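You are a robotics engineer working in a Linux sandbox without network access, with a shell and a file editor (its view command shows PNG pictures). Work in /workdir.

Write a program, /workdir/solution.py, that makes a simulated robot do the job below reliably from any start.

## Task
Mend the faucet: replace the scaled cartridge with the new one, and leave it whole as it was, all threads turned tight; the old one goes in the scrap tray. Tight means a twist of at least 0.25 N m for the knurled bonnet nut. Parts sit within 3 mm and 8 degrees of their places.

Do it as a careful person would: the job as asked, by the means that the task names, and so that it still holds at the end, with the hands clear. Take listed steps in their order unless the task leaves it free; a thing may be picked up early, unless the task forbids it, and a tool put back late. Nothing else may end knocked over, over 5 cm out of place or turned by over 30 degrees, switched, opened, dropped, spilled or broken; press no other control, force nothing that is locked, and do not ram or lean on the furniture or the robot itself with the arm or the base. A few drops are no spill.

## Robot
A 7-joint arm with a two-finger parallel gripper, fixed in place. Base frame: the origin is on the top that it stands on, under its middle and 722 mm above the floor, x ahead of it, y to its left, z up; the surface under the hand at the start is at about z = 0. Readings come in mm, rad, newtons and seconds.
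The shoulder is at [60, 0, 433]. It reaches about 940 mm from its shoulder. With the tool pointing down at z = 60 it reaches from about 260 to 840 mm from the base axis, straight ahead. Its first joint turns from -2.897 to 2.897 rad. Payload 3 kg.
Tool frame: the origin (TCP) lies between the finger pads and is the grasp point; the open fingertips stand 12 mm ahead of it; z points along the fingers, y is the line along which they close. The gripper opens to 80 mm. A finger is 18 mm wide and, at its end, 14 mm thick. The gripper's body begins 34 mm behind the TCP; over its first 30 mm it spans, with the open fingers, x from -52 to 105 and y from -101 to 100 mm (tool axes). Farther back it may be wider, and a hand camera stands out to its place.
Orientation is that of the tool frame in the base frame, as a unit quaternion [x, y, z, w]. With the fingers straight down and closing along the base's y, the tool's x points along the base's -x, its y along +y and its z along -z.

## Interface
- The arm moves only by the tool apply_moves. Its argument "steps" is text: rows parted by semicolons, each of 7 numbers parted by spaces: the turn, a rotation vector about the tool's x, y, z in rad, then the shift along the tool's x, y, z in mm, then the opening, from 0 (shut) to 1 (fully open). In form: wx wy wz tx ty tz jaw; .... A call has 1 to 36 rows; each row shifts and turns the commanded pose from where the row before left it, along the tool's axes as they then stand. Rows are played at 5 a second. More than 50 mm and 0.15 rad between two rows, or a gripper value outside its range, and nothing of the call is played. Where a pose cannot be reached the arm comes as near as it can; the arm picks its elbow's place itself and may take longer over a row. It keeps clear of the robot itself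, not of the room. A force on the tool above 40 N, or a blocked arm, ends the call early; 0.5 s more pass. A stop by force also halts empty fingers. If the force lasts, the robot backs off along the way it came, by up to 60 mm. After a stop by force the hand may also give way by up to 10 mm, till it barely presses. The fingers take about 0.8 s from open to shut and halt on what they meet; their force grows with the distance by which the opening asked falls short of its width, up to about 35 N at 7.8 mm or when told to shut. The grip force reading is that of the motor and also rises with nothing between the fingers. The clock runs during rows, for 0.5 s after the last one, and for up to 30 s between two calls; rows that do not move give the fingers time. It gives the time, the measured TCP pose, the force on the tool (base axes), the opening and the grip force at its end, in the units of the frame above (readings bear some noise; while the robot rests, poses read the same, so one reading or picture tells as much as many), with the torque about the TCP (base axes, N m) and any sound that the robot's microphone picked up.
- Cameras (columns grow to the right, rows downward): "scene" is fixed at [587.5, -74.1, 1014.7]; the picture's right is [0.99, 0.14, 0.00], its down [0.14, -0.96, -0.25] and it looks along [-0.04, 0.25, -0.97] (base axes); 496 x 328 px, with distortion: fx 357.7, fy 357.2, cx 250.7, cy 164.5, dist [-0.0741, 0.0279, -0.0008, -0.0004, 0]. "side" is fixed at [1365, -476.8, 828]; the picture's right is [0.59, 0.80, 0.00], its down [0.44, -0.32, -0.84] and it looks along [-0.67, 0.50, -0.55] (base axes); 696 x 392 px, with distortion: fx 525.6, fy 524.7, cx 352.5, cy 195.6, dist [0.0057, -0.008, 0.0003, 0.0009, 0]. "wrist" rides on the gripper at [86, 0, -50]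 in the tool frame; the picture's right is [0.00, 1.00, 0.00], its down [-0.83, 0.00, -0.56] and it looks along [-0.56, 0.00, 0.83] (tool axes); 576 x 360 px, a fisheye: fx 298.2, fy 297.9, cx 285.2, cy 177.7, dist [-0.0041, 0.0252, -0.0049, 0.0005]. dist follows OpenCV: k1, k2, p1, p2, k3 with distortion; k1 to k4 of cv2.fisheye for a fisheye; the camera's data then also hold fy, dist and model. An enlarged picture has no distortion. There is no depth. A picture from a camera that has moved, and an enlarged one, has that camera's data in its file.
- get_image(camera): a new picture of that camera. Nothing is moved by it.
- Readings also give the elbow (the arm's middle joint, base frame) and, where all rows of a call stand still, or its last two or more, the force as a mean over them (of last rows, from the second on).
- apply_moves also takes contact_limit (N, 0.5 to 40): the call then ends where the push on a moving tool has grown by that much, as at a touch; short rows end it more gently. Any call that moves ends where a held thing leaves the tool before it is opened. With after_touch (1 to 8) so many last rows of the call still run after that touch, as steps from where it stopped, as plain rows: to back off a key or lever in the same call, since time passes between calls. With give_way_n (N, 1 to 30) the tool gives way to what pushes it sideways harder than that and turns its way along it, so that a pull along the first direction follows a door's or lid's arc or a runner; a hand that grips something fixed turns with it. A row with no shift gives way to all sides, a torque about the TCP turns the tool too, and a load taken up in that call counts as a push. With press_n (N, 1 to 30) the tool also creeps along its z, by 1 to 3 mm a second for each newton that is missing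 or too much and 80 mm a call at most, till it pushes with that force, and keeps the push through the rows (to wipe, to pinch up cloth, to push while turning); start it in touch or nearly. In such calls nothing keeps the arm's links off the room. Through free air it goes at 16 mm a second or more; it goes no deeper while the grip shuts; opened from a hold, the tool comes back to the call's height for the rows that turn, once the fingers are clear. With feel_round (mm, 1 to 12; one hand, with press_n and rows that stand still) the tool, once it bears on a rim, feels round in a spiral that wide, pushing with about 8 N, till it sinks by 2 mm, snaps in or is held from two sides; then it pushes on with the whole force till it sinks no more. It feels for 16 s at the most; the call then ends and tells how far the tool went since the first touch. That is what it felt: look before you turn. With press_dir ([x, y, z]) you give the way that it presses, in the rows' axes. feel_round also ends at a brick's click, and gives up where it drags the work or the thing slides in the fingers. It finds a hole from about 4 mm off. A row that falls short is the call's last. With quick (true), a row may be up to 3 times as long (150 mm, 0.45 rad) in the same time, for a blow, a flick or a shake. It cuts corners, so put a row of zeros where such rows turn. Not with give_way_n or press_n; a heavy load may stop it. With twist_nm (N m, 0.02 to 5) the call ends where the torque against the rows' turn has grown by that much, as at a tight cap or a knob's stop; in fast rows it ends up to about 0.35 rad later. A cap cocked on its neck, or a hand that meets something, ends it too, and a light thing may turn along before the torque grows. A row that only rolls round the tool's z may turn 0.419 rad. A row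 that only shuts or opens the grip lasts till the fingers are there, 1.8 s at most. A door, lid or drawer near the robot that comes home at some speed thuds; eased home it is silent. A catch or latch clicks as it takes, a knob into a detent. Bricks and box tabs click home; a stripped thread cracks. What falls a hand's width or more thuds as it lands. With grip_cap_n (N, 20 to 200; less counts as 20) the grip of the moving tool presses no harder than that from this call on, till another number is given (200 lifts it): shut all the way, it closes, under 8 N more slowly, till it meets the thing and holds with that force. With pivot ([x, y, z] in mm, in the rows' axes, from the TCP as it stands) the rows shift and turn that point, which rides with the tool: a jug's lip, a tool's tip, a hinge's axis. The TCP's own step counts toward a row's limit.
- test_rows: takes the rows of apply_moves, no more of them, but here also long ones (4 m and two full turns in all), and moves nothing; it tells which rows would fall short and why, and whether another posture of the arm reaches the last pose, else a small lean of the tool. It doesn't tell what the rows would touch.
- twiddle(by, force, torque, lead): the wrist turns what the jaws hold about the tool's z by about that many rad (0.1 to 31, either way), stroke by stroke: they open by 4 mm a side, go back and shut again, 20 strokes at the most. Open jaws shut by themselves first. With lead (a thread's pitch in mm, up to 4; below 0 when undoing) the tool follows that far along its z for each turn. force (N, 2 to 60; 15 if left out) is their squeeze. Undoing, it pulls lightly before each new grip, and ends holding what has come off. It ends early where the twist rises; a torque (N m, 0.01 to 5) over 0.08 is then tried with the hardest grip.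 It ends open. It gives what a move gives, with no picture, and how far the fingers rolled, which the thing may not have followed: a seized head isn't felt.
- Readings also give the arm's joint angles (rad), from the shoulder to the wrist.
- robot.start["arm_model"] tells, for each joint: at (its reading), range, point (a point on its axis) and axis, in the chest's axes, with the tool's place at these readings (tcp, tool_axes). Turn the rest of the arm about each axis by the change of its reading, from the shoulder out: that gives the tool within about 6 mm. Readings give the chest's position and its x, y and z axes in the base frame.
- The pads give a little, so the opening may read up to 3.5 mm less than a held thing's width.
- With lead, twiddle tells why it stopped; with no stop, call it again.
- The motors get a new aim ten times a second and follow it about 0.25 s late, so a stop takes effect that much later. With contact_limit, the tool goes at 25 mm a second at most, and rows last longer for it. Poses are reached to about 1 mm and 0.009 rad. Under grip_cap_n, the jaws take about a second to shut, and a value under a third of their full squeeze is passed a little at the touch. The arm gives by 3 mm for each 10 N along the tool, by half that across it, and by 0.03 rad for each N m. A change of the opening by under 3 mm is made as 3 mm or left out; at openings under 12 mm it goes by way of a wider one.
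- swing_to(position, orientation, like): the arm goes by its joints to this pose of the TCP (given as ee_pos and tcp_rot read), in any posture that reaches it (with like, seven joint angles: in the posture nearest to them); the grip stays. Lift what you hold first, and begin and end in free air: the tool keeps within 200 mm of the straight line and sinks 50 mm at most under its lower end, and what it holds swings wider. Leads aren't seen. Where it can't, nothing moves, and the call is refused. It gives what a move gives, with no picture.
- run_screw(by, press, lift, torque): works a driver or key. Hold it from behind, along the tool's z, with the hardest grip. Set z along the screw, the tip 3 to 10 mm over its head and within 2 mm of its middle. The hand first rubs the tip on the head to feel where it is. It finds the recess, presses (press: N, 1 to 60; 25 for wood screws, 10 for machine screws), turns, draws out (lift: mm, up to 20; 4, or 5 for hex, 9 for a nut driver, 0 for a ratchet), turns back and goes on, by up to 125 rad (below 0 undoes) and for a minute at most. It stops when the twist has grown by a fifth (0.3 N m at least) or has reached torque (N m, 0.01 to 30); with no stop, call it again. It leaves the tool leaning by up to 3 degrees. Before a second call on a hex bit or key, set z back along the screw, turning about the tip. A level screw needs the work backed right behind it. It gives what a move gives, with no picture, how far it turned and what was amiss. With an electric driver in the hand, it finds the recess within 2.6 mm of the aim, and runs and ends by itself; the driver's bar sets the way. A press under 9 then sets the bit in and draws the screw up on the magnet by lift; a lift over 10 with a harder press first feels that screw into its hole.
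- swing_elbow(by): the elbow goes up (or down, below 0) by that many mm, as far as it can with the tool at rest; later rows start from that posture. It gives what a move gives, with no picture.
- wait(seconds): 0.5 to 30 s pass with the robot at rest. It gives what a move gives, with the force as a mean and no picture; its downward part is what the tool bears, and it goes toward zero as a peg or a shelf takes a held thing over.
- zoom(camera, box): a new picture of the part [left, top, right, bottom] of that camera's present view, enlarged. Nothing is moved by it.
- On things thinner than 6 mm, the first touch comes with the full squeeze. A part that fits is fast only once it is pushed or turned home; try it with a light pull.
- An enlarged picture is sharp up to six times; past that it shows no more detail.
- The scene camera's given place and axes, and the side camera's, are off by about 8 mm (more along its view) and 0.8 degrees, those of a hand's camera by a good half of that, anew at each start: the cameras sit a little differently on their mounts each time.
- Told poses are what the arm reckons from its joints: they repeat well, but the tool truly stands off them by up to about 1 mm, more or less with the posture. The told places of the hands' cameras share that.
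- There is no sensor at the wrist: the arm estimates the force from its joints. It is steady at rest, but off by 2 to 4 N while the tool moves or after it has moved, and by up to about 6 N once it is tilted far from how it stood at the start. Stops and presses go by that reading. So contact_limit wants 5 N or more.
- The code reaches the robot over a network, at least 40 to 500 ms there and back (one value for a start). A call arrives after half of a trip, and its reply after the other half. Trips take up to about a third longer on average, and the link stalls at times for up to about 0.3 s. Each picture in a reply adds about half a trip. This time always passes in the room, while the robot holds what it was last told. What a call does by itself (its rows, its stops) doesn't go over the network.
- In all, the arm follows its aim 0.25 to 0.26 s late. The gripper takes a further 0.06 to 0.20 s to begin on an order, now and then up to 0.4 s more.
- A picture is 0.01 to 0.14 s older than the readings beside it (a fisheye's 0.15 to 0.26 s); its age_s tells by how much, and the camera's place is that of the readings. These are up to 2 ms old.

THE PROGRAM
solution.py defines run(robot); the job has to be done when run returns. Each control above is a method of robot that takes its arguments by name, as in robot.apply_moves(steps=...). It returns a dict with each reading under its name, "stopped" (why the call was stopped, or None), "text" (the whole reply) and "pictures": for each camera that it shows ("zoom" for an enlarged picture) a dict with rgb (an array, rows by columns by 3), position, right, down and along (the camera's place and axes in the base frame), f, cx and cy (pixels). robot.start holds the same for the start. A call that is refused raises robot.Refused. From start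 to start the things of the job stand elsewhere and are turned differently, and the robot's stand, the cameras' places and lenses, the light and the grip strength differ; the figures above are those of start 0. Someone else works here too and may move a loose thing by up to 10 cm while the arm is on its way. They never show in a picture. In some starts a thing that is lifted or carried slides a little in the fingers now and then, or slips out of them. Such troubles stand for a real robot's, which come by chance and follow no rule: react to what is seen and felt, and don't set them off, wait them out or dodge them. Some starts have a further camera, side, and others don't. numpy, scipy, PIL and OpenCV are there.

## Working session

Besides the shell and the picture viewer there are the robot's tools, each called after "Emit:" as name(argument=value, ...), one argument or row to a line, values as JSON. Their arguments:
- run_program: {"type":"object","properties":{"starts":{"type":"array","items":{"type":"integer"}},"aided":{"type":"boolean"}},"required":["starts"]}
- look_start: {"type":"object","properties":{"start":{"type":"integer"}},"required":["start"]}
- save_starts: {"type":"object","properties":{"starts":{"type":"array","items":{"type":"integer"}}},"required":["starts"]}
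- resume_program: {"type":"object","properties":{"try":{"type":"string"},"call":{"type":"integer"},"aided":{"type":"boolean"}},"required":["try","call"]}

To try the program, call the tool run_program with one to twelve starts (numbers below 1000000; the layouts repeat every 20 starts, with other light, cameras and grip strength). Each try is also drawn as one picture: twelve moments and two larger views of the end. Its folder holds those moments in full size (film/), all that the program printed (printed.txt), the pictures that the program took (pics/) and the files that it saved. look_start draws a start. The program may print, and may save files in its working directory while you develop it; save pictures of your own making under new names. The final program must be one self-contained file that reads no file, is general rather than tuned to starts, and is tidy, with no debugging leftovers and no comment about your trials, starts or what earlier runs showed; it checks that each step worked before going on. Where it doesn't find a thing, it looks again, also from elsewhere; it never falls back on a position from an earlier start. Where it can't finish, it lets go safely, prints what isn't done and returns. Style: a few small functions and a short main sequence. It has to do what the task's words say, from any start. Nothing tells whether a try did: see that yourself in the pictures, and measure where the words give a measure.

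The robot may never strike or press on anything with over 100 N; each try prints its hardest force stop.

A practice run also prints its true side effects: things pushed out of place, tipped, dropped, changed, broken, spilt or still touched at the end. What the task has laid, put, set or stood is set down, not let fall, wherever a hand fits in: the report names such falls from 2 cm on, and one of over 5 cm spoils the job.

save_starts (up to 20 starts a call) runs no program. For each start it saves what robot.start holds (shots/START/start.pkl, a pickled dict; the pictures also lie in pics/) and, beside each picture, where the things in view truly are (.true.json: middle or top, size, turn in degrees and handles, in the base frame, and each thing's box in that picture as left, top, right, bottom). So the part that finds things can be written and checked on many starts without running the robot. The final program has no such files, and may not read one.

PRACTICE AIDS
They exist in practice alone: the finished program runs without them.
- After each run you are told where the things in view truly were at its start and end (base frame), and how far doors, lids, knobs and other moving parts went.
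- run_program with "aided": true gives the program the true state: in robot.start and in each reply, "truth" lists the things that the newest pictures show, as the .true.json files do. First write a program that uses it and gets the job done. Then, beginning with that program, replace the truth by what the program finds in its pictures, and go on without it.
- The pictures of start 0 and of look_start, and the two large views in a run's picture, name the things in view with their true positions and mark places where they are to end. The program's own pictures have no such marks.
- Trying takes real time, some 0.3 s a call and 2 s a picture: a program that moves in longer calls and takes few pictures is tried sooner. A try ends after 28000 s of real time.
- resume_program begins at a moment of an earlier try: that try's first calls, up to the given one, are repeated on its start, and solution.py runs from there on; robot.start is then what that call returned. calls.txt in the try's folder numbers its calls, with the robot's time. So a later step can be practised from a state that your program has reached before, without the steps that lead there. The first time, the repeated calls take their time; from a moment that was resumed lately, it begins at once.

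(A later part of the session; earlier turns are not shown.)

View /workdir/runs/017_start0/film.png

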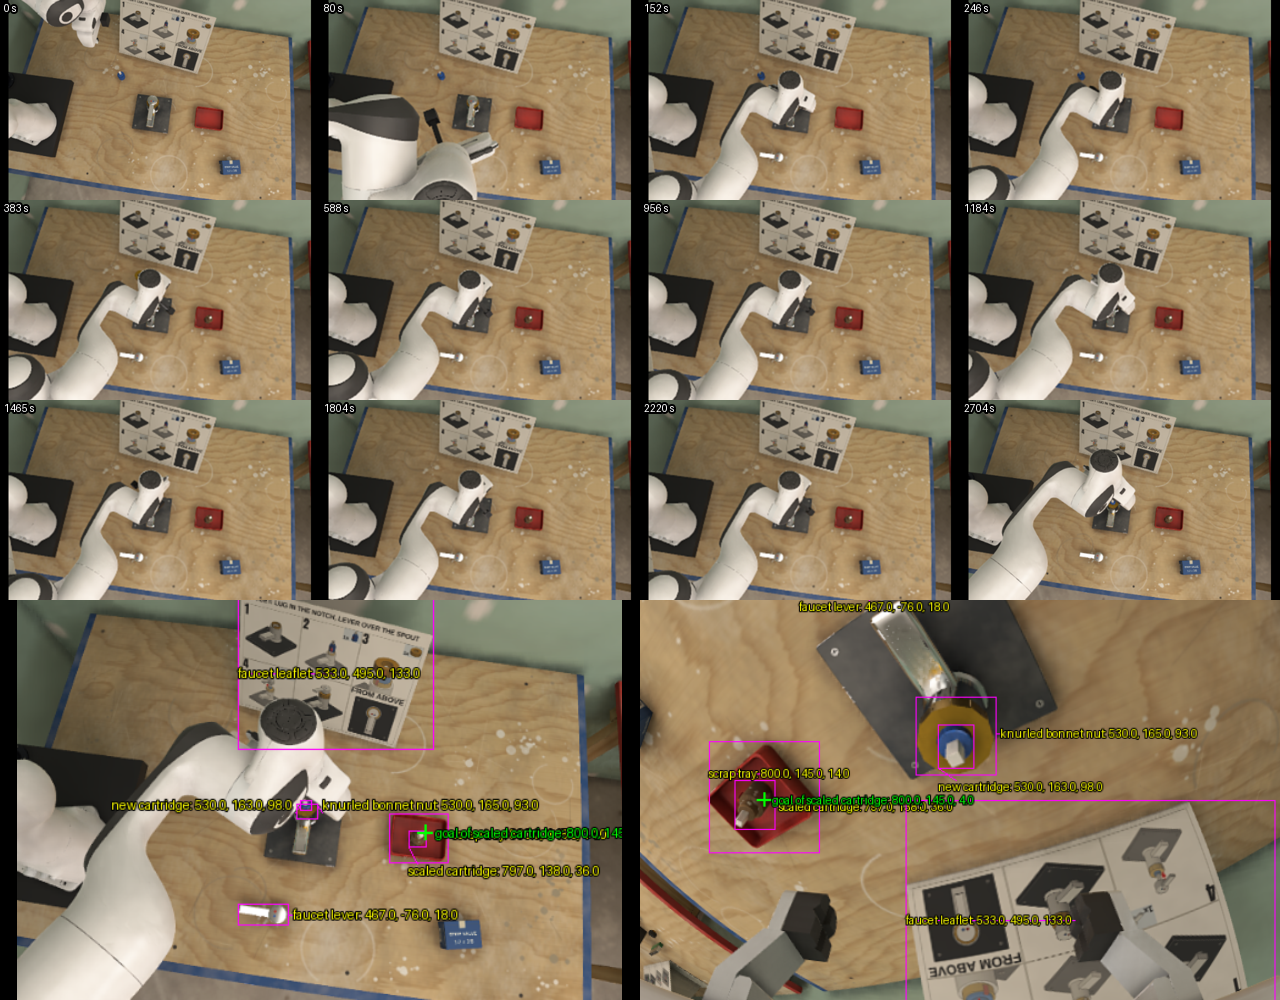

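```bash
cd /workdir/dev; wc -l src/*; cat src/1_geometry.py src/2_shapes.py src/3_vision.py
```

```text
   81 src/1_geometry.py
  111 src/2_shapes.py
  154 src/3_vision.py
   97 src/4_arm.py
  298 src/5_shop.py
  285 src/6_job.py
 1026 total
"""Replaces the cartridge of a mixer faucet.

Lengths are in mm; poses are 4x4 matrices in the base frame. The faucet and its parts have their own z
along their axis, with the spout, the handle and the lug toward their own -y. Everything is found by
laying its shape on the edges and colours of a picture, and the same shapes keep the hand clear.
"""
from functools import lru_cache
from itertools import product

import cv2
import numpy as np
from numpy.linalg import inv, norm
from scipy.optimize import least_squares
from scipy.spatial import ConvexHull
from scipy.spatial.transform import Rotation

UP = np.array([0.0, 0.0, 1.0])
TWELFTHS = np.arange(12) * np.pi / 6


class Trouble(Exception):
    """The job cannot go on."""


class Mishap(Trouble):
    """Something went wrong that another go at the step may put right."""


# ---------------------------------------------------------------- poses

def pose(place=(0, 0, 0), yaw=0.0, turn=(0, 0, 0)):
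    """The rotation vector `turn`, then `yaw` about z, then the shift."""
    c, s, T = np.cos(yaw), np.sin(yaw), np.eye(4)
    T[:3, :3] = np.array([[c, -s, 0], [s, c, 0], [0, 0, 1]]) @ cv2.Rodrigues(np.array(turn, float))[0]
    T[:3, 3] = place
    return T


def hand_pose(place, heading, lean=0.0):
    """Fingers down, the camera's side toward `heading`; `lean` tips the fingers that way too."""
    return pose(place, heading, (np.pi, 0, 0)) @ pose(turn=(0, lean, 0))


def raised(T, dz):
    return pose(dz * UP) @ T


def nudged(T, x):
    return T @ pose(x[:3], turn=x[3:])


def carry(T, points):
    return np.asarray(points) @ T[:3, :3].T + T[:3, 3]


def rotvec(T):
    return Rotation.from_matrix(T[:3, :3]).as_rotvec()


def heading_of(T):
    return np.arctan2(T[1, 1], T[0, 1]) + np.pi / 2


def yaw_of(T):
    return np.arctan2(T[1, 0] - T[0, 1], T[0, 0] + T[1, 1])


def tilt_of(T):
    return np.arccos(np.clip(T[2, 2], -1, 1))


def wrap(angle):
    return (angle + np.pi) % (2 * np.pi) - np.pi


def grid(centre, radius, step):
    """Points on the bench within `radius` of a centre."""
    x, y = np.mgrid[-radius:radius + 1:step, -radius:radius + 1:step].reshape(2, -1)
    return np.c_[x + centre[0], y + centre[1], 0 * x][np.hypot(x, y) <= radius].astype(float)


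# ---------------------------------------------------------------- shapes

WOOD, BROWN, BRASS, RED, BLUE, GREY, ANY = range(7)
# log(red / green) and log(green / blue) of each colour, less those of the bench
HUES = np.array([(0, 0), (0.13, 0.04), (0.12, 0.65), (0.6, -0.15), (-0.38, -0.6), (-0.14, -0.24)], np.float32)


class Solid:
    """A convex body: its face planes, and points along its edges with the two faces that meet there."""

    def __init__(self, corners, colour=ANY, spacing=2.5):
        hull = ConvexHull(corners)
        self.corners, self.middle = hull.points, hull.points.mean(0)
        self.planes = np.unique(hull.equations.round(5), axis=0)
        face, corner = np.nonzero(hull.neighbors > np.arange(len(hull.neighbors))[:, None])
        normals = hull.equations[np.c_[face, hull.neighbors[face, corner]], :3]
        start, end = (hull.points[hull.simplices[face, (corner + k) % 3]] for k in (1, 2))
        bend, length = (normals[:, 0] * normals[:, 1]).sum(1), norm(end - start, axis=1)
        count = np.where(bend < 0.9999, np.round(length / spacing + 0.4), 0).astype(int)
        edge = np.repeat(np.arange(len(count)), count)
        share = np.concatenate([(np.arange(n) + 0.5) / max(n, 1) for n in count])
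        self.points = start[edge] + share[:, None] * (end - start)[edge]
        self.tangents, self.normals = ((end - start) / length[:, None])[edge], normals[edge]
        self.sharp, self.colours = bend[edge] < 0.6, np.full(len(edge), colour)
        self.inner = self.points + 0.25 * (self.middle - self.points)

    def hides(self, points, eye):
        here, there = (p @ self.planes[:, :3].T + self.planes[:, 3] + 0.02 for p in (points, eye))
        crossing = here / np.where(here == there, 1e-9, here - there)
        enter = np.where(here > there, crossing, 0).max(1)
        return np.maximum(enter, 0) < np.where(here > there, 1, np.where(here > 0, 0, crossing)).min(1)


class Shape:
    """Solids that make one rigid thing; the first is its bulk."""

    def __init__(self, *solids):
        self.solids, self.middle = solids, solids[0].middle
        for key in ("corners", "points", "tangents", "normals", "sharp", "colours", "inner"):
            setattr(self, key, np.concatenate([getattr(solid, key) for solid in solids]))
        self.radius = norm(self.corners - self.middle, axis=1).max()
        cloud = np.r_[self.corners, self.points]
        self.cloud = cloud[np.unique(cloud // 6, axis=0, return_index=True)[1]]

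    def outline(self, eye):
        """Indices of the edge points that show as a contour or a sharp edge from `eye`."""
        facing = np.einsum("nkd,nd->nk", self.normals, eye - self.points) > 0
        drawn = np.flatnonzero((facing[:, 0] != facing[:, 1]) | (facing[:, 0] & self.sharp))
        return drawn[~self.hides(self.points[drawn], eye)]

    def hides(self, points, eye):
        return np.any([solid.hides(points, eye) for solid in self.solids], axis=0)

    def gap(self, points):
        """How far each point is outside the shape, at least."""
        return np.min([(points @ s.planes[:, :3].T + s.planes[:, 3]).max(-1) for s in self.solids], axis=0)


def box(x, y, z, *look):
    return Solid(list(product(x, y, z)), *look)


def lathe(profile, *look, sides=36, at=(0, 0)):
    """A turned body from (radius, height) pairs."""
    angles = (np.arange(sides) + 0.5) * 2 * np.pi / sides
    return Solid([(at[0] + r * np.cos(a), at[1] + r * np.sin(a), z) for r, z in profile for a in angles], *look)


def disc(radius, z, at=(0, 0), colour=ANY):
    """A round mark or mouth on a face."""
    return lathe([(radius, z - 0.05), (radius, z + 0.05)], colour, sides=12 if radius < 5 else 32, at=at)


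def clearance(one, here, other, there):
    """The gap between two shapes at their poses, at least."""
    T = inv(there) @ here
    rough = other.gap(carry(T, one.middle)) - one.radius
    return rough if rough > 30 else min(other.gap(carry(T, one.cloud)).min(), one.gap(carry(inv(T), other.cloud)).min())


def cartridge(colour):
    return Shape(lathe([(17.25, 0.3), (17.25, 32.2)], colour), lathe([(11.9, 32.2), (11.9, 44.4), (10.7, 45.6)], colour),
                 box((-4.5, 4.5), (-4.5, 4.5), (45.6, 63.6), GREY, 1.5), box((-3, 3), (-20, -17), (19, 32), RED, 1.5))


@lru_cache
def fingers(opening):
    return Shape(*[Solid([(x * half, side * (opening / 2 + y), z) for x in (-1, 1) for half, thick, z
                          in ((9, 14, 12), (9, 16, -8), (10.5, 27, -33)) for y in (0, thick)], ANY, 4) for side in (-1, 1)])


NUT = Shape(lathe([(27, 0), (27, 19)], BRASS, sides=12), disc(12.6, 19), disc(20.9, 0))
LEVER = Shape(lathe([(21.8, 0), (21.8, 25.5), (21.1, 27), (19.3, 27.7)]),
              Solid([(x, y, z - dz) for x in (-8.6, 8.6) for y, z in ((-19, 26), (-85.5, 35)) for dz in (0, 8)], GREY),
              disc(2.75, 27.8, (-5, -6), RED), disc(2.75, 27.8, (5, -6), BLUE))
FAUCET = Shape(box((-84, 84), (-114, 54), (0, 13), GREY, 5), lathe([(29.8, 13), (29.8, 18)]),
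               lathe([(25.9, 18), (25.9, 82)]), box((-14.2, 14.2), (-102.6, -22), (45, 60.3)),
               lathe([(20.7, 82), (20.7, 94)], BRASS), disc(17.9, 94),
               *[disc(4, 14.5, at) for at in product((-70, 70), (-100, 40))])
CARTRIDGE_SEAT, NUT_SEAT, LEVER_SEAT = 65.7, 83.0, 111.0    # heights on the faucet
WHOLE = Shape(*FAUCET.solids, lathe([(26.6, NUT_SEAT), (26.6, NUT_SEAT + 19)], BRASS),
              *[Solid(solid.corners + LEVER_SEAT * UP, solid.colours[0]) for solid in LEVER.solids])
TRAY = Shape(box((-62, 62), (-47, 47), (0, 4), RED, 5), *[box((-62, 62), y, (0, 28), RED, 5) for y in ((-49, -44), (44, 49))],
             *[box(x, (-47, 47), (0, 28), RED, 5) for x in ((-64, -59), (59, 64))])
LEAFLET = Shape(Solid([(x, y, z) for x in (-210, 210) for y, z in ((-96, 0), (40, 265), (96, 0))], GREY, 10))
CARTON = Shape(box((-40, 40), (-30, 30), (0, 50), BLUE, 5))
STAND = Shape(box((-150, 150), (-145, 190), (0, 100), ANY, 10))
HAND = Shape(box((-28, 28), (-101, 101), (-100, -34), ANY, 6), box((60, 105), (-17, 17), (-80, -36), ANY, 6),
             box((-52, 70), (-18, 18), (-100, -55), ANY, 6), lathe([(58, -100), (58, -260)], ANY, 12, sides=12))


# ---------------------------------------------------------------- pictures

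def hues(rgb):
    log = np.log(cv2.GaussianBlur(rgb.astype(np.float32), (0, 0), 0.8) + 6)
    return log[..., :2] - log[..., 1:]


def bench_hue(rgb):
    """The hue of the wood in this camera's colours."""
    hue = hues(rgb).reshape(-1, 2)
    middle = np.array([0.16, 0.32])
    for width in (0.14, 0.08, 0.06):
        middle = np.median(np.vstack([hue[norm(hue - middle, axis=1) < width], middle]), axis=0)
    return middle


def sample(image, pixels):
    """The image at the nearest pixels."""
    u, v = (np.clip(pixels[..., k] + 0.5, 0, image.shape[1 - k] - 1).astype(int) for k in (0, 1))
    return image[v, u]


class Picture:
    """A camera picture with the means to project points of the base frame into it."""

    def __init__(self, data, bench, mount=np.eye(4)):
        self.data, self.told, self.screens = data, np.eye(4), []
        self.told[:3] = np.column_stack([data[key] for key in ("right", "down", "along", "position")])
        self.pose = self.told @ mount
        self.tone = np.sqrt(data["rgb"].astype(np.float32) + 8)
        self.colours = norm((hues(data["rgb"]) - bench)[..., None, :] - HUES, axis=-1).argmin(-1)

    def project(self, points, camera=None):
        d, camera = self.data, self.pose if camera is None else camera
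        local = (points - camera[:3, 3]) @ camera[:3, :3]
        flat = local[..., :2] / np.maximum(local[..., 2:], 1e-3)
        if "model" in d:
            r = np.hypot(flat[..., :1], flat[..., 1:]) + 1e-9
            if d["model"] == "fisheye":
                flat = flat * np.arctan(r) * np.polyval([*d["dist"][::-1], 1], np.arctan(r) ** 2) / r
            else:
                flat = flat * np.polyval([d["dist"][1], d["dist"][0], 1], np.minimum(r, 1.1) ** 2)
        return flat * (d["f"], d.get("fy", d["f"])) + (d["cx"], d["cy"])

    def shows(self, pixels, margin=3):
        return ((pixels >= margin) & (pixels < np.array(self.tone.shape[1::-1]) - margin)).all(-1)

    def scale(self, point):
        """Pixels for each millimetre at a point."""
        return self.data["f"] / norm(point - self.pose[:3, 3])

    def hidden(self, points, screens):
        hidden = ~self.shows(self.project(points))
        for shape, T in screens:
            hidden[~hidden] = shape.hides(carry(inv(T), points[~hidden]), carry(inv(T), self.pose[:3, 3]))
        return hidden

    def outline(self, shape, T, screens=()):
        """A shape's outline: indices of its points in sight, their pixels, the normals there, the share in sight."""
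        drawn = shape.outline(carry(inv(T), self.pose[:3, 3]))
        seen = drawn if screens is None else drawn[~self.hidden(carry(T, shape.points[drawn]), screens)]
        pixels = self.project(carry(T, shape.points[seen]))
        along = self.project(carry(T, shape.points[seen] + 0.1 * shape.tangents[seen])) - pixels
        normals = along[:, ::-1] * (1, -1) / (norm(along, axis=1, keepdims=True) + 1e-9)
        return seen, pixels, normals, len(seen) / max(len(drawn), 1)

    def coloured(self, shape, T, seen, shifts=0):
        """The share of the outline that has the shape's own colours just inside it."""
        seen = seen[shape.colours[seen] != ANY]
        right = sample(self.colours, self.project(carry(T, shape.inner[seen]) + shifts)) == shape.colours[seen]
        return (right.sum(-1) + 0.5) / (len(seen) + 1)

    def nearest_edges(self, pixels, normals, reach):
        """How far along each normal (px) there is an edge within `reach`, and how clear it is (0 to 1)."""
        step = max(reach / 8, 0.5)
        across, along = np.arange(-10, 11) * step, np.arange(-2, 3) * max(step, 1.2)
        spots = (pixels[:, None, None] + across[:, None, None] * normals[:, None, None]
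                 + along[:, None] * (normals[:, ::-1] * (1, -1))[:, None, None])
        tone = cv2.remap(self.tone, spots.reshape(len(pixels), -1, 2).astype(np.float32), None, cv2.INTER_LINEAR,
                         borderMode=cv2.BORDER_REPLICATE).reshape(*spots.shape[:3], 3).mean(2)
        jump = norm(tone[:, 2:] - tone[:, :-2], axis=2) / min(step, 1.5)
        before, here, after = jump[:, :-2], jump[:, 1:-1], jump[:, 2:]
        clear = np.where((here >= before) & (here >= after), here ** 2 / (here ** 2 + 0.6 ** 2), 0)
        best = np.arange(len(pixels)), np.argmax(clear * np.exp(-(across[2:-2] / (8 * step)) ** 2), axis=1)
        shift = 0.5 * (after - before)[best] / np.maximum((2 * here - before - after)[best], 1e-6)
        return across[2:-2][best[1]] + step * np.clip(shift, -0.5, 0.5), clear[best]

    def edge_maps(self, zoom):
        """For eight directions of its normal, how clear an edge lies by each pixel of the picture shrunk by `zoom`."""
        tone = cv2.GaussianBlur(cv2.resize(self.tone, None, fx=zoom, fy=zoom, interpolation=cv2.INTER_AREA), (0, 0), 0.6)
        slope = cv2.Sobel(tone, -1, 1, 0) / 4 + 1j * cv2.Sobel(tone, -1, 0, 1) / 4
        twice = (slope ** 2).sum(2)
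        clear = np.abs(twice) / (np.abs(twice) + 1.0)
        maps = [clear * np.cos(np.angle(twice) / 2 - k * np.pi / 8) ** 12 for k in range(8)]
        return np.dstack([cv2.blur(cv2.dilate(m.astype(np.float32), np.ones((3, 3))), (2, 2)) for m in maps])


def fit(shape, start, views, spread, reach, fine):
    """The pose within about `spread` of `start` (in its own axes) that lays a shape on the edges in some views
    (picture, screens), and how well they bear it out (0 to 1)."""
    x, steps, prior = np.zeros(6), np.array([0.1] * 3 + [0.002] * 3), 1 / np.square(spread)
    fine = max(fine, 0.8 / max(picture.scale(start[:3, 3]) for picture, _ in views))
    for reach in [*np.geomspace(max(reach, 2 * fine), 1.3 * fine, 5), 1.3 * fine]:
        T, slopes, misses, clears, looks = nudged(start, x), [], [], [], []
        for picture, screens in views:
            seen, pixels, normals, share = picture.outline(shape, T, screens)
            if len(seen) < 15:
                return start, 0.0
            scale = picture.scale(T[:3, 3])
            miss, clear = picture.nearest_edges(pixels, normals, reach * scale)
            moved = np.array([picture.project(carry(nudged(start, x + d), shape.points[seen])) for d in np.diag(steps)])
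            slopes.append(((moved - pixels) * normals).sum(2).T / steps / scale)
            misses.append(miss / scale)
            clears.append(clear)
            looks.append(min(1, share / 0.5) * min(1, 0.1 + picture.coloured(shape, T, seen) / 0.7))
        J, miss, clear, change = np.concatenate(slopes), np.concatenate(misses), np.concatenate(clears), np.zeros(6)
        for _ in range(5):
            w = clear / (1 + ((miss - J @ change) / (0.35 * reach)) ** 2) ** 2 / (0.5 + reach / 2) ** 2
            change = np.linalg.solve((J.T * w) @ J + np.diag(prior), (J.T * w) @ miss - prior * x)
        x = x + change
    borne = [look * np.mean(clear * np.exp(-((miss - J @ change) / fine) ** 2))
             for look, clear, miss, J in zip(looks, clears, misses, slopes)]
    return nudged(start, x), (np.mean(borne) + min(borne)) / 2


def search(shape, attitudes, places, picture, step, count=8):
    """The poses, from attitudes set on places, whose outlines the picture shows best."""
    middles, found = places + shape.middle[2] * UP, []
    pixels, colour = picture.project(middles), shape.colours[shape.colours != ANY][0]
    size = int(shape.radius * np.median([picture.scale(m) for m in middles[::50]]) / 2) + 1
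    likely = sample(cv2.blur(np.float32(picture.colours == colour), (size, size)), pixels) > 0.2
    places = places[likely & picture.shows(pixels, -size)]
    tiles = np.unique((places - middles.min(0) * (1, 1, 0)) // 300, axis=0, return_inverse=True)[1].ravel()
    for tile in (places[tiles == k] for k in np.unique(tiles)):
        centre = tile.mean(0)
        zoom = min(1, 2 / step / picture.scale(centre))
        maps, shifts = picture.edge_maps(zoom), (tile - centre)[:, None]
        for T in (pose(centre) @ attitude for attitude in attitudes):
            seen, _, normals, _ = picture.outline(shape, T, None)
            few = slice(None, None, len(seen) // 60 + 1)
            looks = picture.coloured(shape, T, seen[::len(seen) // 25 + 1], shifts)
            near = np.flatnonzero(looks > 0.7 * looks.max())
            pixels = picture.project(carry(T, shape.points[seen[few]]) + shifts[near])
            ways = np.round(np.arctan2(normals[few, 1], normals[few, 0]) * 8 / np.pi).astype(int) % 8
            u, v = (np.clip((pixels[..., k] + 0.5) * zoom, 0, maps.shape[1 - k] - 1).astype(int) for k in (0, 1))
            score = (maps[v, u, ways] * picture.shows(pixels)).mean(1) * np.minimum(1, 0.3 + looks[near])
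            found.append((score.max(), pose(shifts[near[score.argmax()], 0]) @ T))
    best = []
    for _, T in sorted(found, key=lambda entry: -entry[0]):
        if len(best) < count and all(norm(carry(T, shape.cloud) - carry(B, shape.cloud), axis=1).max() > 4 * step for B in best):
            best.append(T)
    return best
```

```bash
cd /workdir/dev; cat src/4_arm.py src/5_shop.py
```

```text
# ---------------------------------------------------------------- the arm

STILL = [0.0] * 6


def between(start, goal, step, roll=None):
    """Poses along the straight line, no more than a row apart; `roll` is the turn about the vertical."""
    roll = wrap(heading_of(goal) - heading_of(start)) if roll is None else roll
    rest, shift = rotvec(inv(pose(yaw=roll) @ start) @ goal), (goal - start)[:3, 3]
    count = int(max(norm(shift) / step, (abs(roll) + norm(rest)) / 0.14)) + 1
    return [pose(start[:3, 3] + s * shift, s * roll, rotvec(start)) @ pose(turn=s * rest)
            for s in np.linspace(0, 1, count + 1)]


class Arm:
    """Moves the tool to absolute poses and keeps the newest readings."""

    def __init__(self, robot):
        self.robot, self.opening = robot, 80.0
        self.model = {key: np.array(value, float) for key, value in robot.start["arm_model"].items()}
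        self.chest = np.array(robot.start["chest position"])
        self.shoulder = self.chest + self.model["point"][0]
        self.read(robot.start)
        self.aim = self.tool

    def read(self, reply):
        self.reply, self.joints = reply, np.array(reply["joint angles"])
        self.tool = pose(reply["ee_pos"], turn=Rotation.from_quat(reply["tcp_rot"]).as_rotvec())

    def azimuth(self, T):
        return np.arctan2(*(T[:2, 3] - self.shoulder[:2])[::-1])

    def winding(self, T):
        """About how far the last joint is from the middle of its range at a tool pose."""
        return wrap(self.azimuth(T) + np.pi - heading_of(T) - self.model["range"][6].mean())

    def solve(self, T, margin=0.15):
        """Elbow-up joint angles for a tool pose, or None if it is out of comfortable reach."""
        m, (low, high) = self.model, self.model["range"].T
        q = np.array([self.azimuth(T), 0.5, 0, 2.0, 0, 0.6, m["range"][6].mean() + self.winding(T)])
        ease = np.array([1, 1, 0.4, 1, 1, 1, 1])
        for _ in range(20):
            turns = Rotation.from_rotvec(m["axis"] * (q - m["at"])[:, None]).as_matrix()
            R, t, axes, points = np.eye(3), self.chest, [], []
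            for turn, axis, point in zip(turns, m["axis"], m["point"]):
                axes.append(R @ axis)
                points.append(R @ point + t)
                R, t = R @ turn, t + R @ (point - turn @ point)
            tcp = R @ m["tcp"] + t
            error = np.r_[(T[:3, 3] - tcp) / 300, rotvec(T[:3, :3] @ m["tool_axes"] @ R.T)]
            if np.abs(error).max() < 0.003:
                return q
            J = np.c_[np.cross(axes, tcp - points) / 300, axes].T * ease
            step = ease * (J.T @ np.linalg.solve(J @ J.T + 0.002 * np.eye(6), error))
            q = np.clip(q + step / max(1, np.abs(step).max() / 0.5), low + margin, high - margin)
        return None

    def forearm(self, T):
        """Points in the wrist and the forearm at a tool pose, as low as they may lie."""
        wrist = carry(T, (0, 0, -207))
        inward = np.cross(T[:3, 2], np.cross(self.shoulder - wrist, T[:3, 2]))
        wrist = wrist + 88 * inward / norm(inward)
        return np.linspace(wrist, self.shoulder + 150 * UP, 9)[:4]

    def way(self, goal, step):
        """Poses from the aim to a goal, rolling the way round that the last joint allows."""
        roll, q = wrap(heading_of(goal) - heading_of(self.aim)), self.solve(goal)
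        if q is not None:
            needed = wrap(self.azimuth(goal) - self.azimuth(self.aim)) - (q[6] - self.joints[6])
            roll = needed + wrap(roll - needed)
        return between(self.aim, goal, step, roll)

    def follow(self, way, still=0, **options):
        """Plays the rows that lead along a way; returns why they were stopped, if they were."""
        rows = [[*rotvec(d), *d[:3, 3]] for d in (inv(a) @ b for a, b in zip(way, way[1:]))] + [STILL] * still
        self.aim = way[-1]
        for first in range(0, len(rows), 36):
            steps = ";".join(" ".join(f"{v:.5f}" for v in (*row, self.opening / 80)) for row in rows[first:first + 36])
            self.read(self.robot.apply_moves(steps=steps, **options))
            if self.reply["stopped"]:
                self.aim = self.tool
                return self.reply["stopped"]
        return None

    def settle(self):
        """Takes out what the servo left of the way to the aim."""
        for _ in range(2):
            error = inv(self.tool) @ self.aim
            if norm(error[:3, 3]) > 0.4 or norm(rotvec(error)) > 0.006:
                self.follow(between(self.tool, self.aim, 35), still=1)

    def grip(self, opening):
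        self.opening = opening
        self.follow([self.aim], still=2)
        return self.reply["width"]


# ---------------------------------------------------------------- the bench and the things on it

MARGIN = 15                                 # kept from everything on the way
HOVER = 40                                  # above a grip, where the hand takes its last look
SIGHT = np.array([-0.44, 0.0, 0.9])         # the camera's best line of sight, past the fingers (tool axes)
SURE = 0.4                                  # a fit that is borne out this well is believed
UPRIGHT, UPSIDE_DOWN, ON_SIDE = (0, 0, 0), (0, np.pi, 0), (0, np.pi / 2, 0)


def grounded(shape, T, place):
    """A shape turned as by T, its middle over a place and its lowest point on it."""
    return pose(place - carry(T, shape.middle) * (1, 1, 0) - carry(T, shape.corners)[:, 2].min() * UP) @ T


class Thing:
    """A shape, how it may rest and be gripped (height on its axis, width), and where it was last seen."""

    def __init__(self, name, shape, step, rests=(UPRIGHT,), grips=(), slack=0.0, fine=0.6):
        self.name, self.shape, self.step, self.grips, self.slack, self.fine = name, shape, step, grips, slack, fine
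        yaws = np.linspace(0, 2 * np.pi, int(2.5 * shape.radius / step) + 6, endpoint=False)
        self.attitudes = [grounded(shape, pose(yaw=yaw, turn=rest), np.zeros(3)) for rest in rests for yaw in yaws]
        self.pose, self.known = np.eye(4), False

    def at(self, T):
        self.pose, self.known = T, True

    def middle(self):
        return carry(self.pose, self.shape.middle)


class Shop:
    """Knows what stands where, looks for things, and moves the hand between them."""

    def __init__(self, robot):
        self.robot, self.arm = robot, Arm(robot)
        self.bench = {camera: bench_hue(data["rgb"]) for camera, data in robot.start["pictures"].items()}
        self.wrist = Picture(robot.start["pictures"]["wrist"], self.bench["wrist"])
        self.lens, self.mount = inv(self.arm.tool) @ self.wrist.told, np.eye(4)
        self.faucet, self.stand = Thing("faucet", FAUCET, 9), Thing("robot's stand", STAND, 99, slack=10)
        self.leaflet = Thing("leaflet", LEAFLET, 15, slack=12, fine=3)
        self.carton = Thing("carton", CARTON, 6, slack=8, fine=2)
        self.tray = Thing("scrap tray", TRAY, 6, slack=1, fine=1.5)
        self.lever = Thing("lever", LEVER, 3.5, (UPRIGHT, UPSIDE_DOWN, ON_SIDE, (0, -np.pi / 2, 0)), [(9, 44)])
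        self.nut = Thing("bonnet nut", NUT, 3, (UPRIGHT, UPSIDE_DOWN, ON_SIDE), [(9.5, 52)])
        self.old, self.new = (Thing(name, cartridge(colour), 3, (UPRIGHT, ON_SIDE), [(40, 23.5), (18, 34.5)])
                              for name, colour in (("scaled cartridge", BROWN), ("new cartridge", BLUE)))
        self.things = [self.stand, self.leaflet, self.carton, self.tray, self.faucet, self.lever, self.nut, self.old, self.new]
        self.stand.at(np.eye(4))
        self.overviews, self.held, self.hold, self.width = [], None, np.eye(4), 0.0

    def others(self, *but):
        return [thing for thing in self.things if thing.known and thing not in (*but, self.held)]

    # moving

    def room(self, T, opening, *but, loaded=False):
        """The least gap between the hand at T (and what it holds) and the bench or the known things."""
        bodies = [(HAND, T), (fingers(opening), T)] + [(self.held.shape, T @ inv(self.hold)) for _ in range(loaded)]
        gaps = [carry(at, shape.corners)[:, 2].min() for shape, at in bodies]
        for thing in self.others(*but) if min(gaps) > 0 else ():
            gaps.append(thing.shape.gap(carry(inv(thing.pose), self.arm.forearm(T))).min() - 70)
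            gaps += [clearance(*body, thing.shape, thing.pose) - thing.slack for body in bodies]
        return min(gaps)

    def follow(self, way, **options):
        """Follows a way and checks the grip after it; returns why it was stopped, if it was."""
        stopped = self.arm.follow(way, **options)
        if self.held and (abs(self.arm.reply["width"] - self.width) > 4 or "left the tool" in (stopped or "")):
            raise Mishap(f"the {self.held.name} slipped in the fingers")
        return stopped

    def move(self, goal, step=20, **options):
        return self.follow(between(self.arm.aim, goal, step), **options)

    def travel(self, goal):
        """Goes to a pose by the lowest way that keeps clear."""
        way, loaded = self.arm.way(goal, 25), bool(self.held)
        opening = self.width if loaded else self.arm.opening
        needed = np.array([next((z for z in np.arange(T[2, 3], 450, 8)
                                 if self.room(raised(T, z - T[2, 3]), opening, loaded=loaded) > MARGIN), T[2, 3]) for T in way])
        lifted = np.where(needed > [T[2, 3] for T in way], needed, 0)
        needed = np.max([needed, np.r_[0, lifted[:-1]], np.r_[lifted[1:], 0]], axis=0)
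        heights = np.minimum(np.maximum.accumulate(needed), np.maximum.accumulate(needed[::-1])[::-1])
        stops = [way[0]] + [raised(T, z - T[2, 3]) for T, z in zip(way, heights)] + [goal]
        steps = [T for a, b in zip(stops, stops[1:]) if not np.allclose(a, b) for T in between(a, b, 30)[1:]]
        if self.follow([way[0]] + steps, still=1):
            raise Mishap("the arm was stopped on its way")

    # looking

    def snap(self, point=None, size=0):
        """A picture from the hand: its whole view, or what lies within `size` of a point, enlarged."""
        if point is None:
            data = self.robot.get_image(camera="wrist")["pictures"]["wrist"]
        else:
            camera, extent = self.arm.tool @ self.lens @ self.mount, np.array(self.wrist.tone.shape[1::-1])
            half = np.clip(self.wrist.data["f"] * size / norm(point - camera[:3, 3]), extent[0] / 12, extent[1] / 2)
            middle = np.clip(self.wrist.project(point, camera), half, extent - half)
            window = np.r_[middle - half, middle + half].astype(int).tolist()
            data = self.robot.zoom(camera="wrist", box=window)["pictures"]["zoom"]
        picture = Picture(data, self.bench["wrist"], self.mount)
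        picture.screens = [(fingers(round(self.arm.reply["width"])), self.arm.tool)]
        if self.held:
            picture.screens.append((self.held.shape, self.arm.tool @ inv(self.hold)))
        return picture

    def look(self, point, distance, windings=(), size=None, lean=0.0, at=None):
        """Takes a picture of a point from a distance, with the last joint near one of `windings` or left as it is."""
        self.arm.opening, windings, views = 80.0, windings or [self.arm.winding(self.arm.aim)], []
        for heading, tip, back in product(TWELFTHS, (0, -0.2, 0.2, -0.45, 0.45), (0, 40, 90, 160)):
            T = hand_pose(np.zeros(3), heading, lean + tip)
            T[:3, 3] = point - T[:3, :3] @ (self.lens[:3, 3] + (distance + back) * SIGHT)
            winding = self.arm.winding(T)
            views.append((np.abs(np.subtract(windings, winding)).min() + 0.02 * winding ** 4 + 2 * abs(tip) + back / 80, T))
        for _, T in sorted(views, key=lambda view: view[0]):
            eye = carry(T, self.lens[:3, 3])
            blocked = any(thing.shape.hides(carry(inv(thing.pose), [point]), carry(inv(thing.pose), eye))[0]
                          and thing.shape.gap(carry(inv(thing.pose), point)) > 0 for thing in self.others(at))
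            if not blocked and self.arm.solve(T) is not None and self.room(T, 80) > MARGIN:
                self.travel(T)
                return self.snap(point if size else None, size)
        return None

    def refine(self, thing, starts, pictures, spread=(8, 8, 8, 0.2, 0.2, 0.3), reach=None):
        """The best fit of a thing from several starts, in those pictures that have it in sight."""
        fits = [(thing.pose, 0.0)]
        behind = [(other.shape, other.pose) for other in self.others(thing)]
        for start in starts:
            views = [(p, behind + [s for s in p.screens if s[0] is not thing.shape]) for p in pictures]
            views = [(p, screens) for p, screens in views if p.outline(thing.shape, start, screens)[3] > 0.25]
            if views:
                T, quality = fit(thing.shape, start, views, spread, reach or 1.5 * thing.step, thing.fine)
                fits.append((T, quality * (1 if len(views) >= min(2, len(pictures)) else 0.8)))
        return max(fits, key=lambda entry: entry[1])

    def spot(self, thing, pictures, centre, radius):
        """Searches pictures for a thing that rests within a radius of a centre."""
        places = grid(centre, radius, thing.step)
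        if self.faucet.known and thing.grips:
            places[FAUCET.gap(carry(inv(self.faucet.pose), places + 5 * UP)) < 0, 2] = 13
        starts = [T for picture in pictures for T in search(thing.shape, thing.attitudes, places, picture, thing.step)]
        return self.refine(thing, starts, pictures, *([] if thing.grips else [(15, 15, 3, 0.01, 0.01, 0.15)]))

    def locate(self, thing):
        """Finds a thing anew, from near where it was and then from farther off; returns two pictures of it."""
        centre, size = thing.middle(), thing.shape.radius + 25
        looks = [(centre, 140 + 1.5 * size, (), size)] if thing.known else []
        looks += [(centre * (1, 1, 0), 330, turn, 150) for turn in ([0], [2.1], [-2.1])]
        looks += [(place, 330, (), 150) for place in grid(centre, 400, 200)[[3, 2, 1, 5, 9, 10, 11, 7]]]
        for point, distance, turn, radius in looks:
            first = self.look(point, distance, turn, radius, at=thing)
            if first is None:
                continue
            T, quality = self.refine(thing, [thing.pose], [first])
            if quality < 1.2 * SURE:
                thing.known = False
                T, quality = max((T, quality), self.spot(thing, [first], point, radius), key=lambda entry: entry[1])
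            if quality > 0.7 * SURE:
                thing.at(T)
                pictures = [first] if radius == size else []
                while len(pictures) < 2:
                    aside = [self.arm.winding(self.arm.aim) + side * len(pictures) for side in (-1.6, 1.6)]
                    pictures.append(self.look(thing.middle(), 140 + 1.5 * size, aside, size, at=thing))
                pictures = [picture for picture in pictures if picture]
                ray = (T - first.pose)[:3, 3] / norm((T - first.pose)[:3, 3])
                T, _ = self.refine(thing, [pose(depth * ray) @ T for depth in (0, -7, 7, -15, 15)], pictures)
                spins = TWELFTHS if thing in (self.old, self.new) else TWELFTHS[:1]
                T, quality = self.refine(thing, [T @ pose(yaw=spin) for spin in spins], pictures, reach=3)
                thing.pose, thing.known = (T, True) if quality > SURE else (pose(centre - thing.shape.middle), False)
                if thing.known:
                    return pictures
        raise Mishap(f"the {thing.name} is nowhere to be seen")

    def confirm(self, thing):
        """Checks from where the hand is that a thing still stands as it was found."""
        picture = self.snap(thing.middle(), thing.shape.radius + 15)
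        T, quality = self.refine(thing, [thing.pose], [picture], (1, 1, 0.3, 0.005, 0.005, 0.02), 5)
        thing.pose, thing.known = T, quality > 0.7 * SURE
        if not thing.known:
            raise Mishap(f"the {thing.name} has been moved")

    # gripping

    def effort(self, T):
        return 0.5 * np.arccos(-T[2, 2].clip(-1, 1)) ** 2 + 0.02 * self.arm.winding(T) ** 4

    def access(self, T, opening, *but):
        """The least gap while the hand comes down to T; below 0 where it cannot."""
        gap = self.room(T, opening, *but)
        if gap < 1 or self.arm.solve(T) is None or self.arm.solve(raised(T, 2 * HOVER)) is None:
            return -1
        return min(gap, self.room(raised(T, HOVER / 2), opening, *but), self.room(raised(T, HOVER), opening, *but))

    def holds(self, part):
        """The ways to grip a part where it lies, easiest first: (effort, the hand in the part's frame, opening)."""
        level = np.arctan2(part.pose[2, 1], part.pose[2, 0]) if 0.5 < tilt_of(part.pose) < 2.6 else 0
        ways = [(hand_pose(height * UP, level + spin, pitch), width, rank)
                for rank, (height, width) in enumerate(part.grips) for spin in TWELFTHS for pitch in np.radians(np.arange(-170, 181, 10))]
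        ways = [(self.effort(part.pose @ G) + abs((part.pose @ G)[2, 1]) + 0.1 * rank, G, width) for G, width, rank in ways
                if (part.pose @ G)[2, 2] < -0.45 and abs((part.pose @ G)[2, 1]) < 0.4]
        for effort, G, width in sorted(ways, key=lambda way: way[0]):
            for back, spare in product((6, 3, 9, 0) if G[2, 2] < -0.85 else (0, 3, 6, 9), (16, 7)):
                hold, opening = G @ pose(-back * UP), int(width + spare)
                if min(clearance(shape, hold, part.shape, np.eye(4)) for shape in (HAND, fingers(int(width) + 4))) > 0.7:
                    gap = self.access(part.pose @ hold, opening, part)
                    if gap > 1:
                        yield effort + 0.2 * (spare < 10) + 0.02 * max(0, 12 - gap), hold, opening
                        break

    def plan(self, part, hold, goals):
        """The easiest of the goals that the hand can bring a part to with a hold: (effort, pose) or None."""
        ways = sorted(((effort + self.effort(T @ hold), T) for effort, T in goals(hold)), key=lambda way: way[0])
        width = round(max(w for _, w in part.grips)) + 8
        return next(((effort, T) for effort, T in ways if self.access(T @ hold, width, part) > 1), None)

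    def take(self, part, goals):
        """Grips a part so that it can be brought to one of the goals; returns that goal, or None if there is no way."""
        best = (np.inf, None, None, None)
        for effort, hold, opening in self.holds(part):
            if effort > best[0] + 0.3:
                break
            way = self.plan(part, hold, goals)
            if way and effort + way[0] < best[0]:
                best = (effort + way[0], way[1], hold, opening)
        _, goal, hold, opening = best
        if goal is None:
            return None
        self.travel(raised(part.pose @ hold, HOVER))
        self.arm.settle()
        self.confirm(part)
        self.arm.opening, grip = opening, part.pose @ hold
        self.move(raised(grip, HOVER - 4), still=2)
        if self.move(grip, 5, contact_limit=8) and self.arm.tool[2, 3] > grip[2, 3] + 3:
            raise Mishap(f"the hand met something on its way to the {part.name}")
        self.width = self.arm.grip(0)
        if min(abs(self.width + 1 - width) for _, width in part.grips) > 4.5:
            self.arm.grip(opening)
            raise Mishap(f"the grip on the {part.name} failed")
        self.held, self.hold = part, inv(part.pose) @ self.arm.tool
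        return goal

    def resting(self, part, spots):
        """Goals that set a part on one of the spots (effort, place), as upright as the hand allows."""
        def goals(hold):
            pitch = np.arctan2(hold[2, 0], -hold[2, 2])
            leans = np.sign(pitch) * np.linspace(min(abs(pitch), 1.05), 0, 1 + int(min(abs(pitch), 1.05) / 0.1))
            for (effort, place), heading, lean in product(spots, TWELFTHS, leans):
                T = grounded(part.shape, hand_pose(np.zeros(3), heading, lean) @ inv(hold), place)
                yield effort + 3 * tilt_of(T), T
        return goals

    def parking(self, part):
        """Goals on the nearest stretches of bare bench."""
        spots = []
        for place in grid(self.faucet.pose[:3, 3], 360, 30):
            gap = min(thing.shape.gap(carry(inv(thing.pose), place + 10 * UP)) - 3 * thing.slack for thing in self.others(part))
            if gap > part.shape.radius + 25:
                around = grid(place, 90, 15)
                bare = np.any([(sample(p.colours, p.project(around)) == WOOD) & p.shows(p.project(around)) for p in self.overviews], 0)
                stretch = abs(norm((place - self.arm.shoulder)[:2]) - 480)
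                spots.append((norm((place - part.middle())[:2]) / 200 + (stretch / 180) ** 2 + 8 * (1 - bare.mean()), place))
        return self.resting(part, sorted(spots, key=lambda spot: spot[0])[:4])

    def lift(self):
        """Draws the held part straight up, clear of what it sat on."""
        if self.move(raised(self.arm.aim, 18), 2.5):
            raise Mishap(f"the {self.held.name} does not come free")

    def let_go(self):
        part, self.held = self.held, None
        part.at(self.arm.tool @ inv(self.hold))
        self.arm.grip(min(80, round(self.width) + 14))
        self.move(raised(self.arm.aim, HOVER), 10)

    def set_down(self, goal, depth=10):
        """Carries the held part to a goal and lowers it till it stands."""
        self.travel(raised(goal @ self.hold, MARGIN + 5))
        if not self.move(raised(goal @ self.hold, -depth), 2.5, contact_limit=6):
            raise Mishap(f"the {self.held.name} met nothing to stand on")
        self.let_go()

    def empty_hand(self):
        """After a mishap: sets down what the fingers still hold, or notes where they lost it."""
        part = self.held
        if part:
            self.width, part.pose = self.arm.grip(0), self.arm.tool @ inv(self.hold)
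            way = None
            if self.width > 4:
                self.hold = inv(raised(part.pose, -20)) @ self.arm.tool
                way = self.plan(part, self.hold, self.parking(part))
            if way:
                self.set_down(way[1], 35)
            else:
                self.held, part.known = None, False
                self.arm.grip(round(self.width) + 14)
                self.move(raised(self.arm.aim, 2 * HOVER))
```

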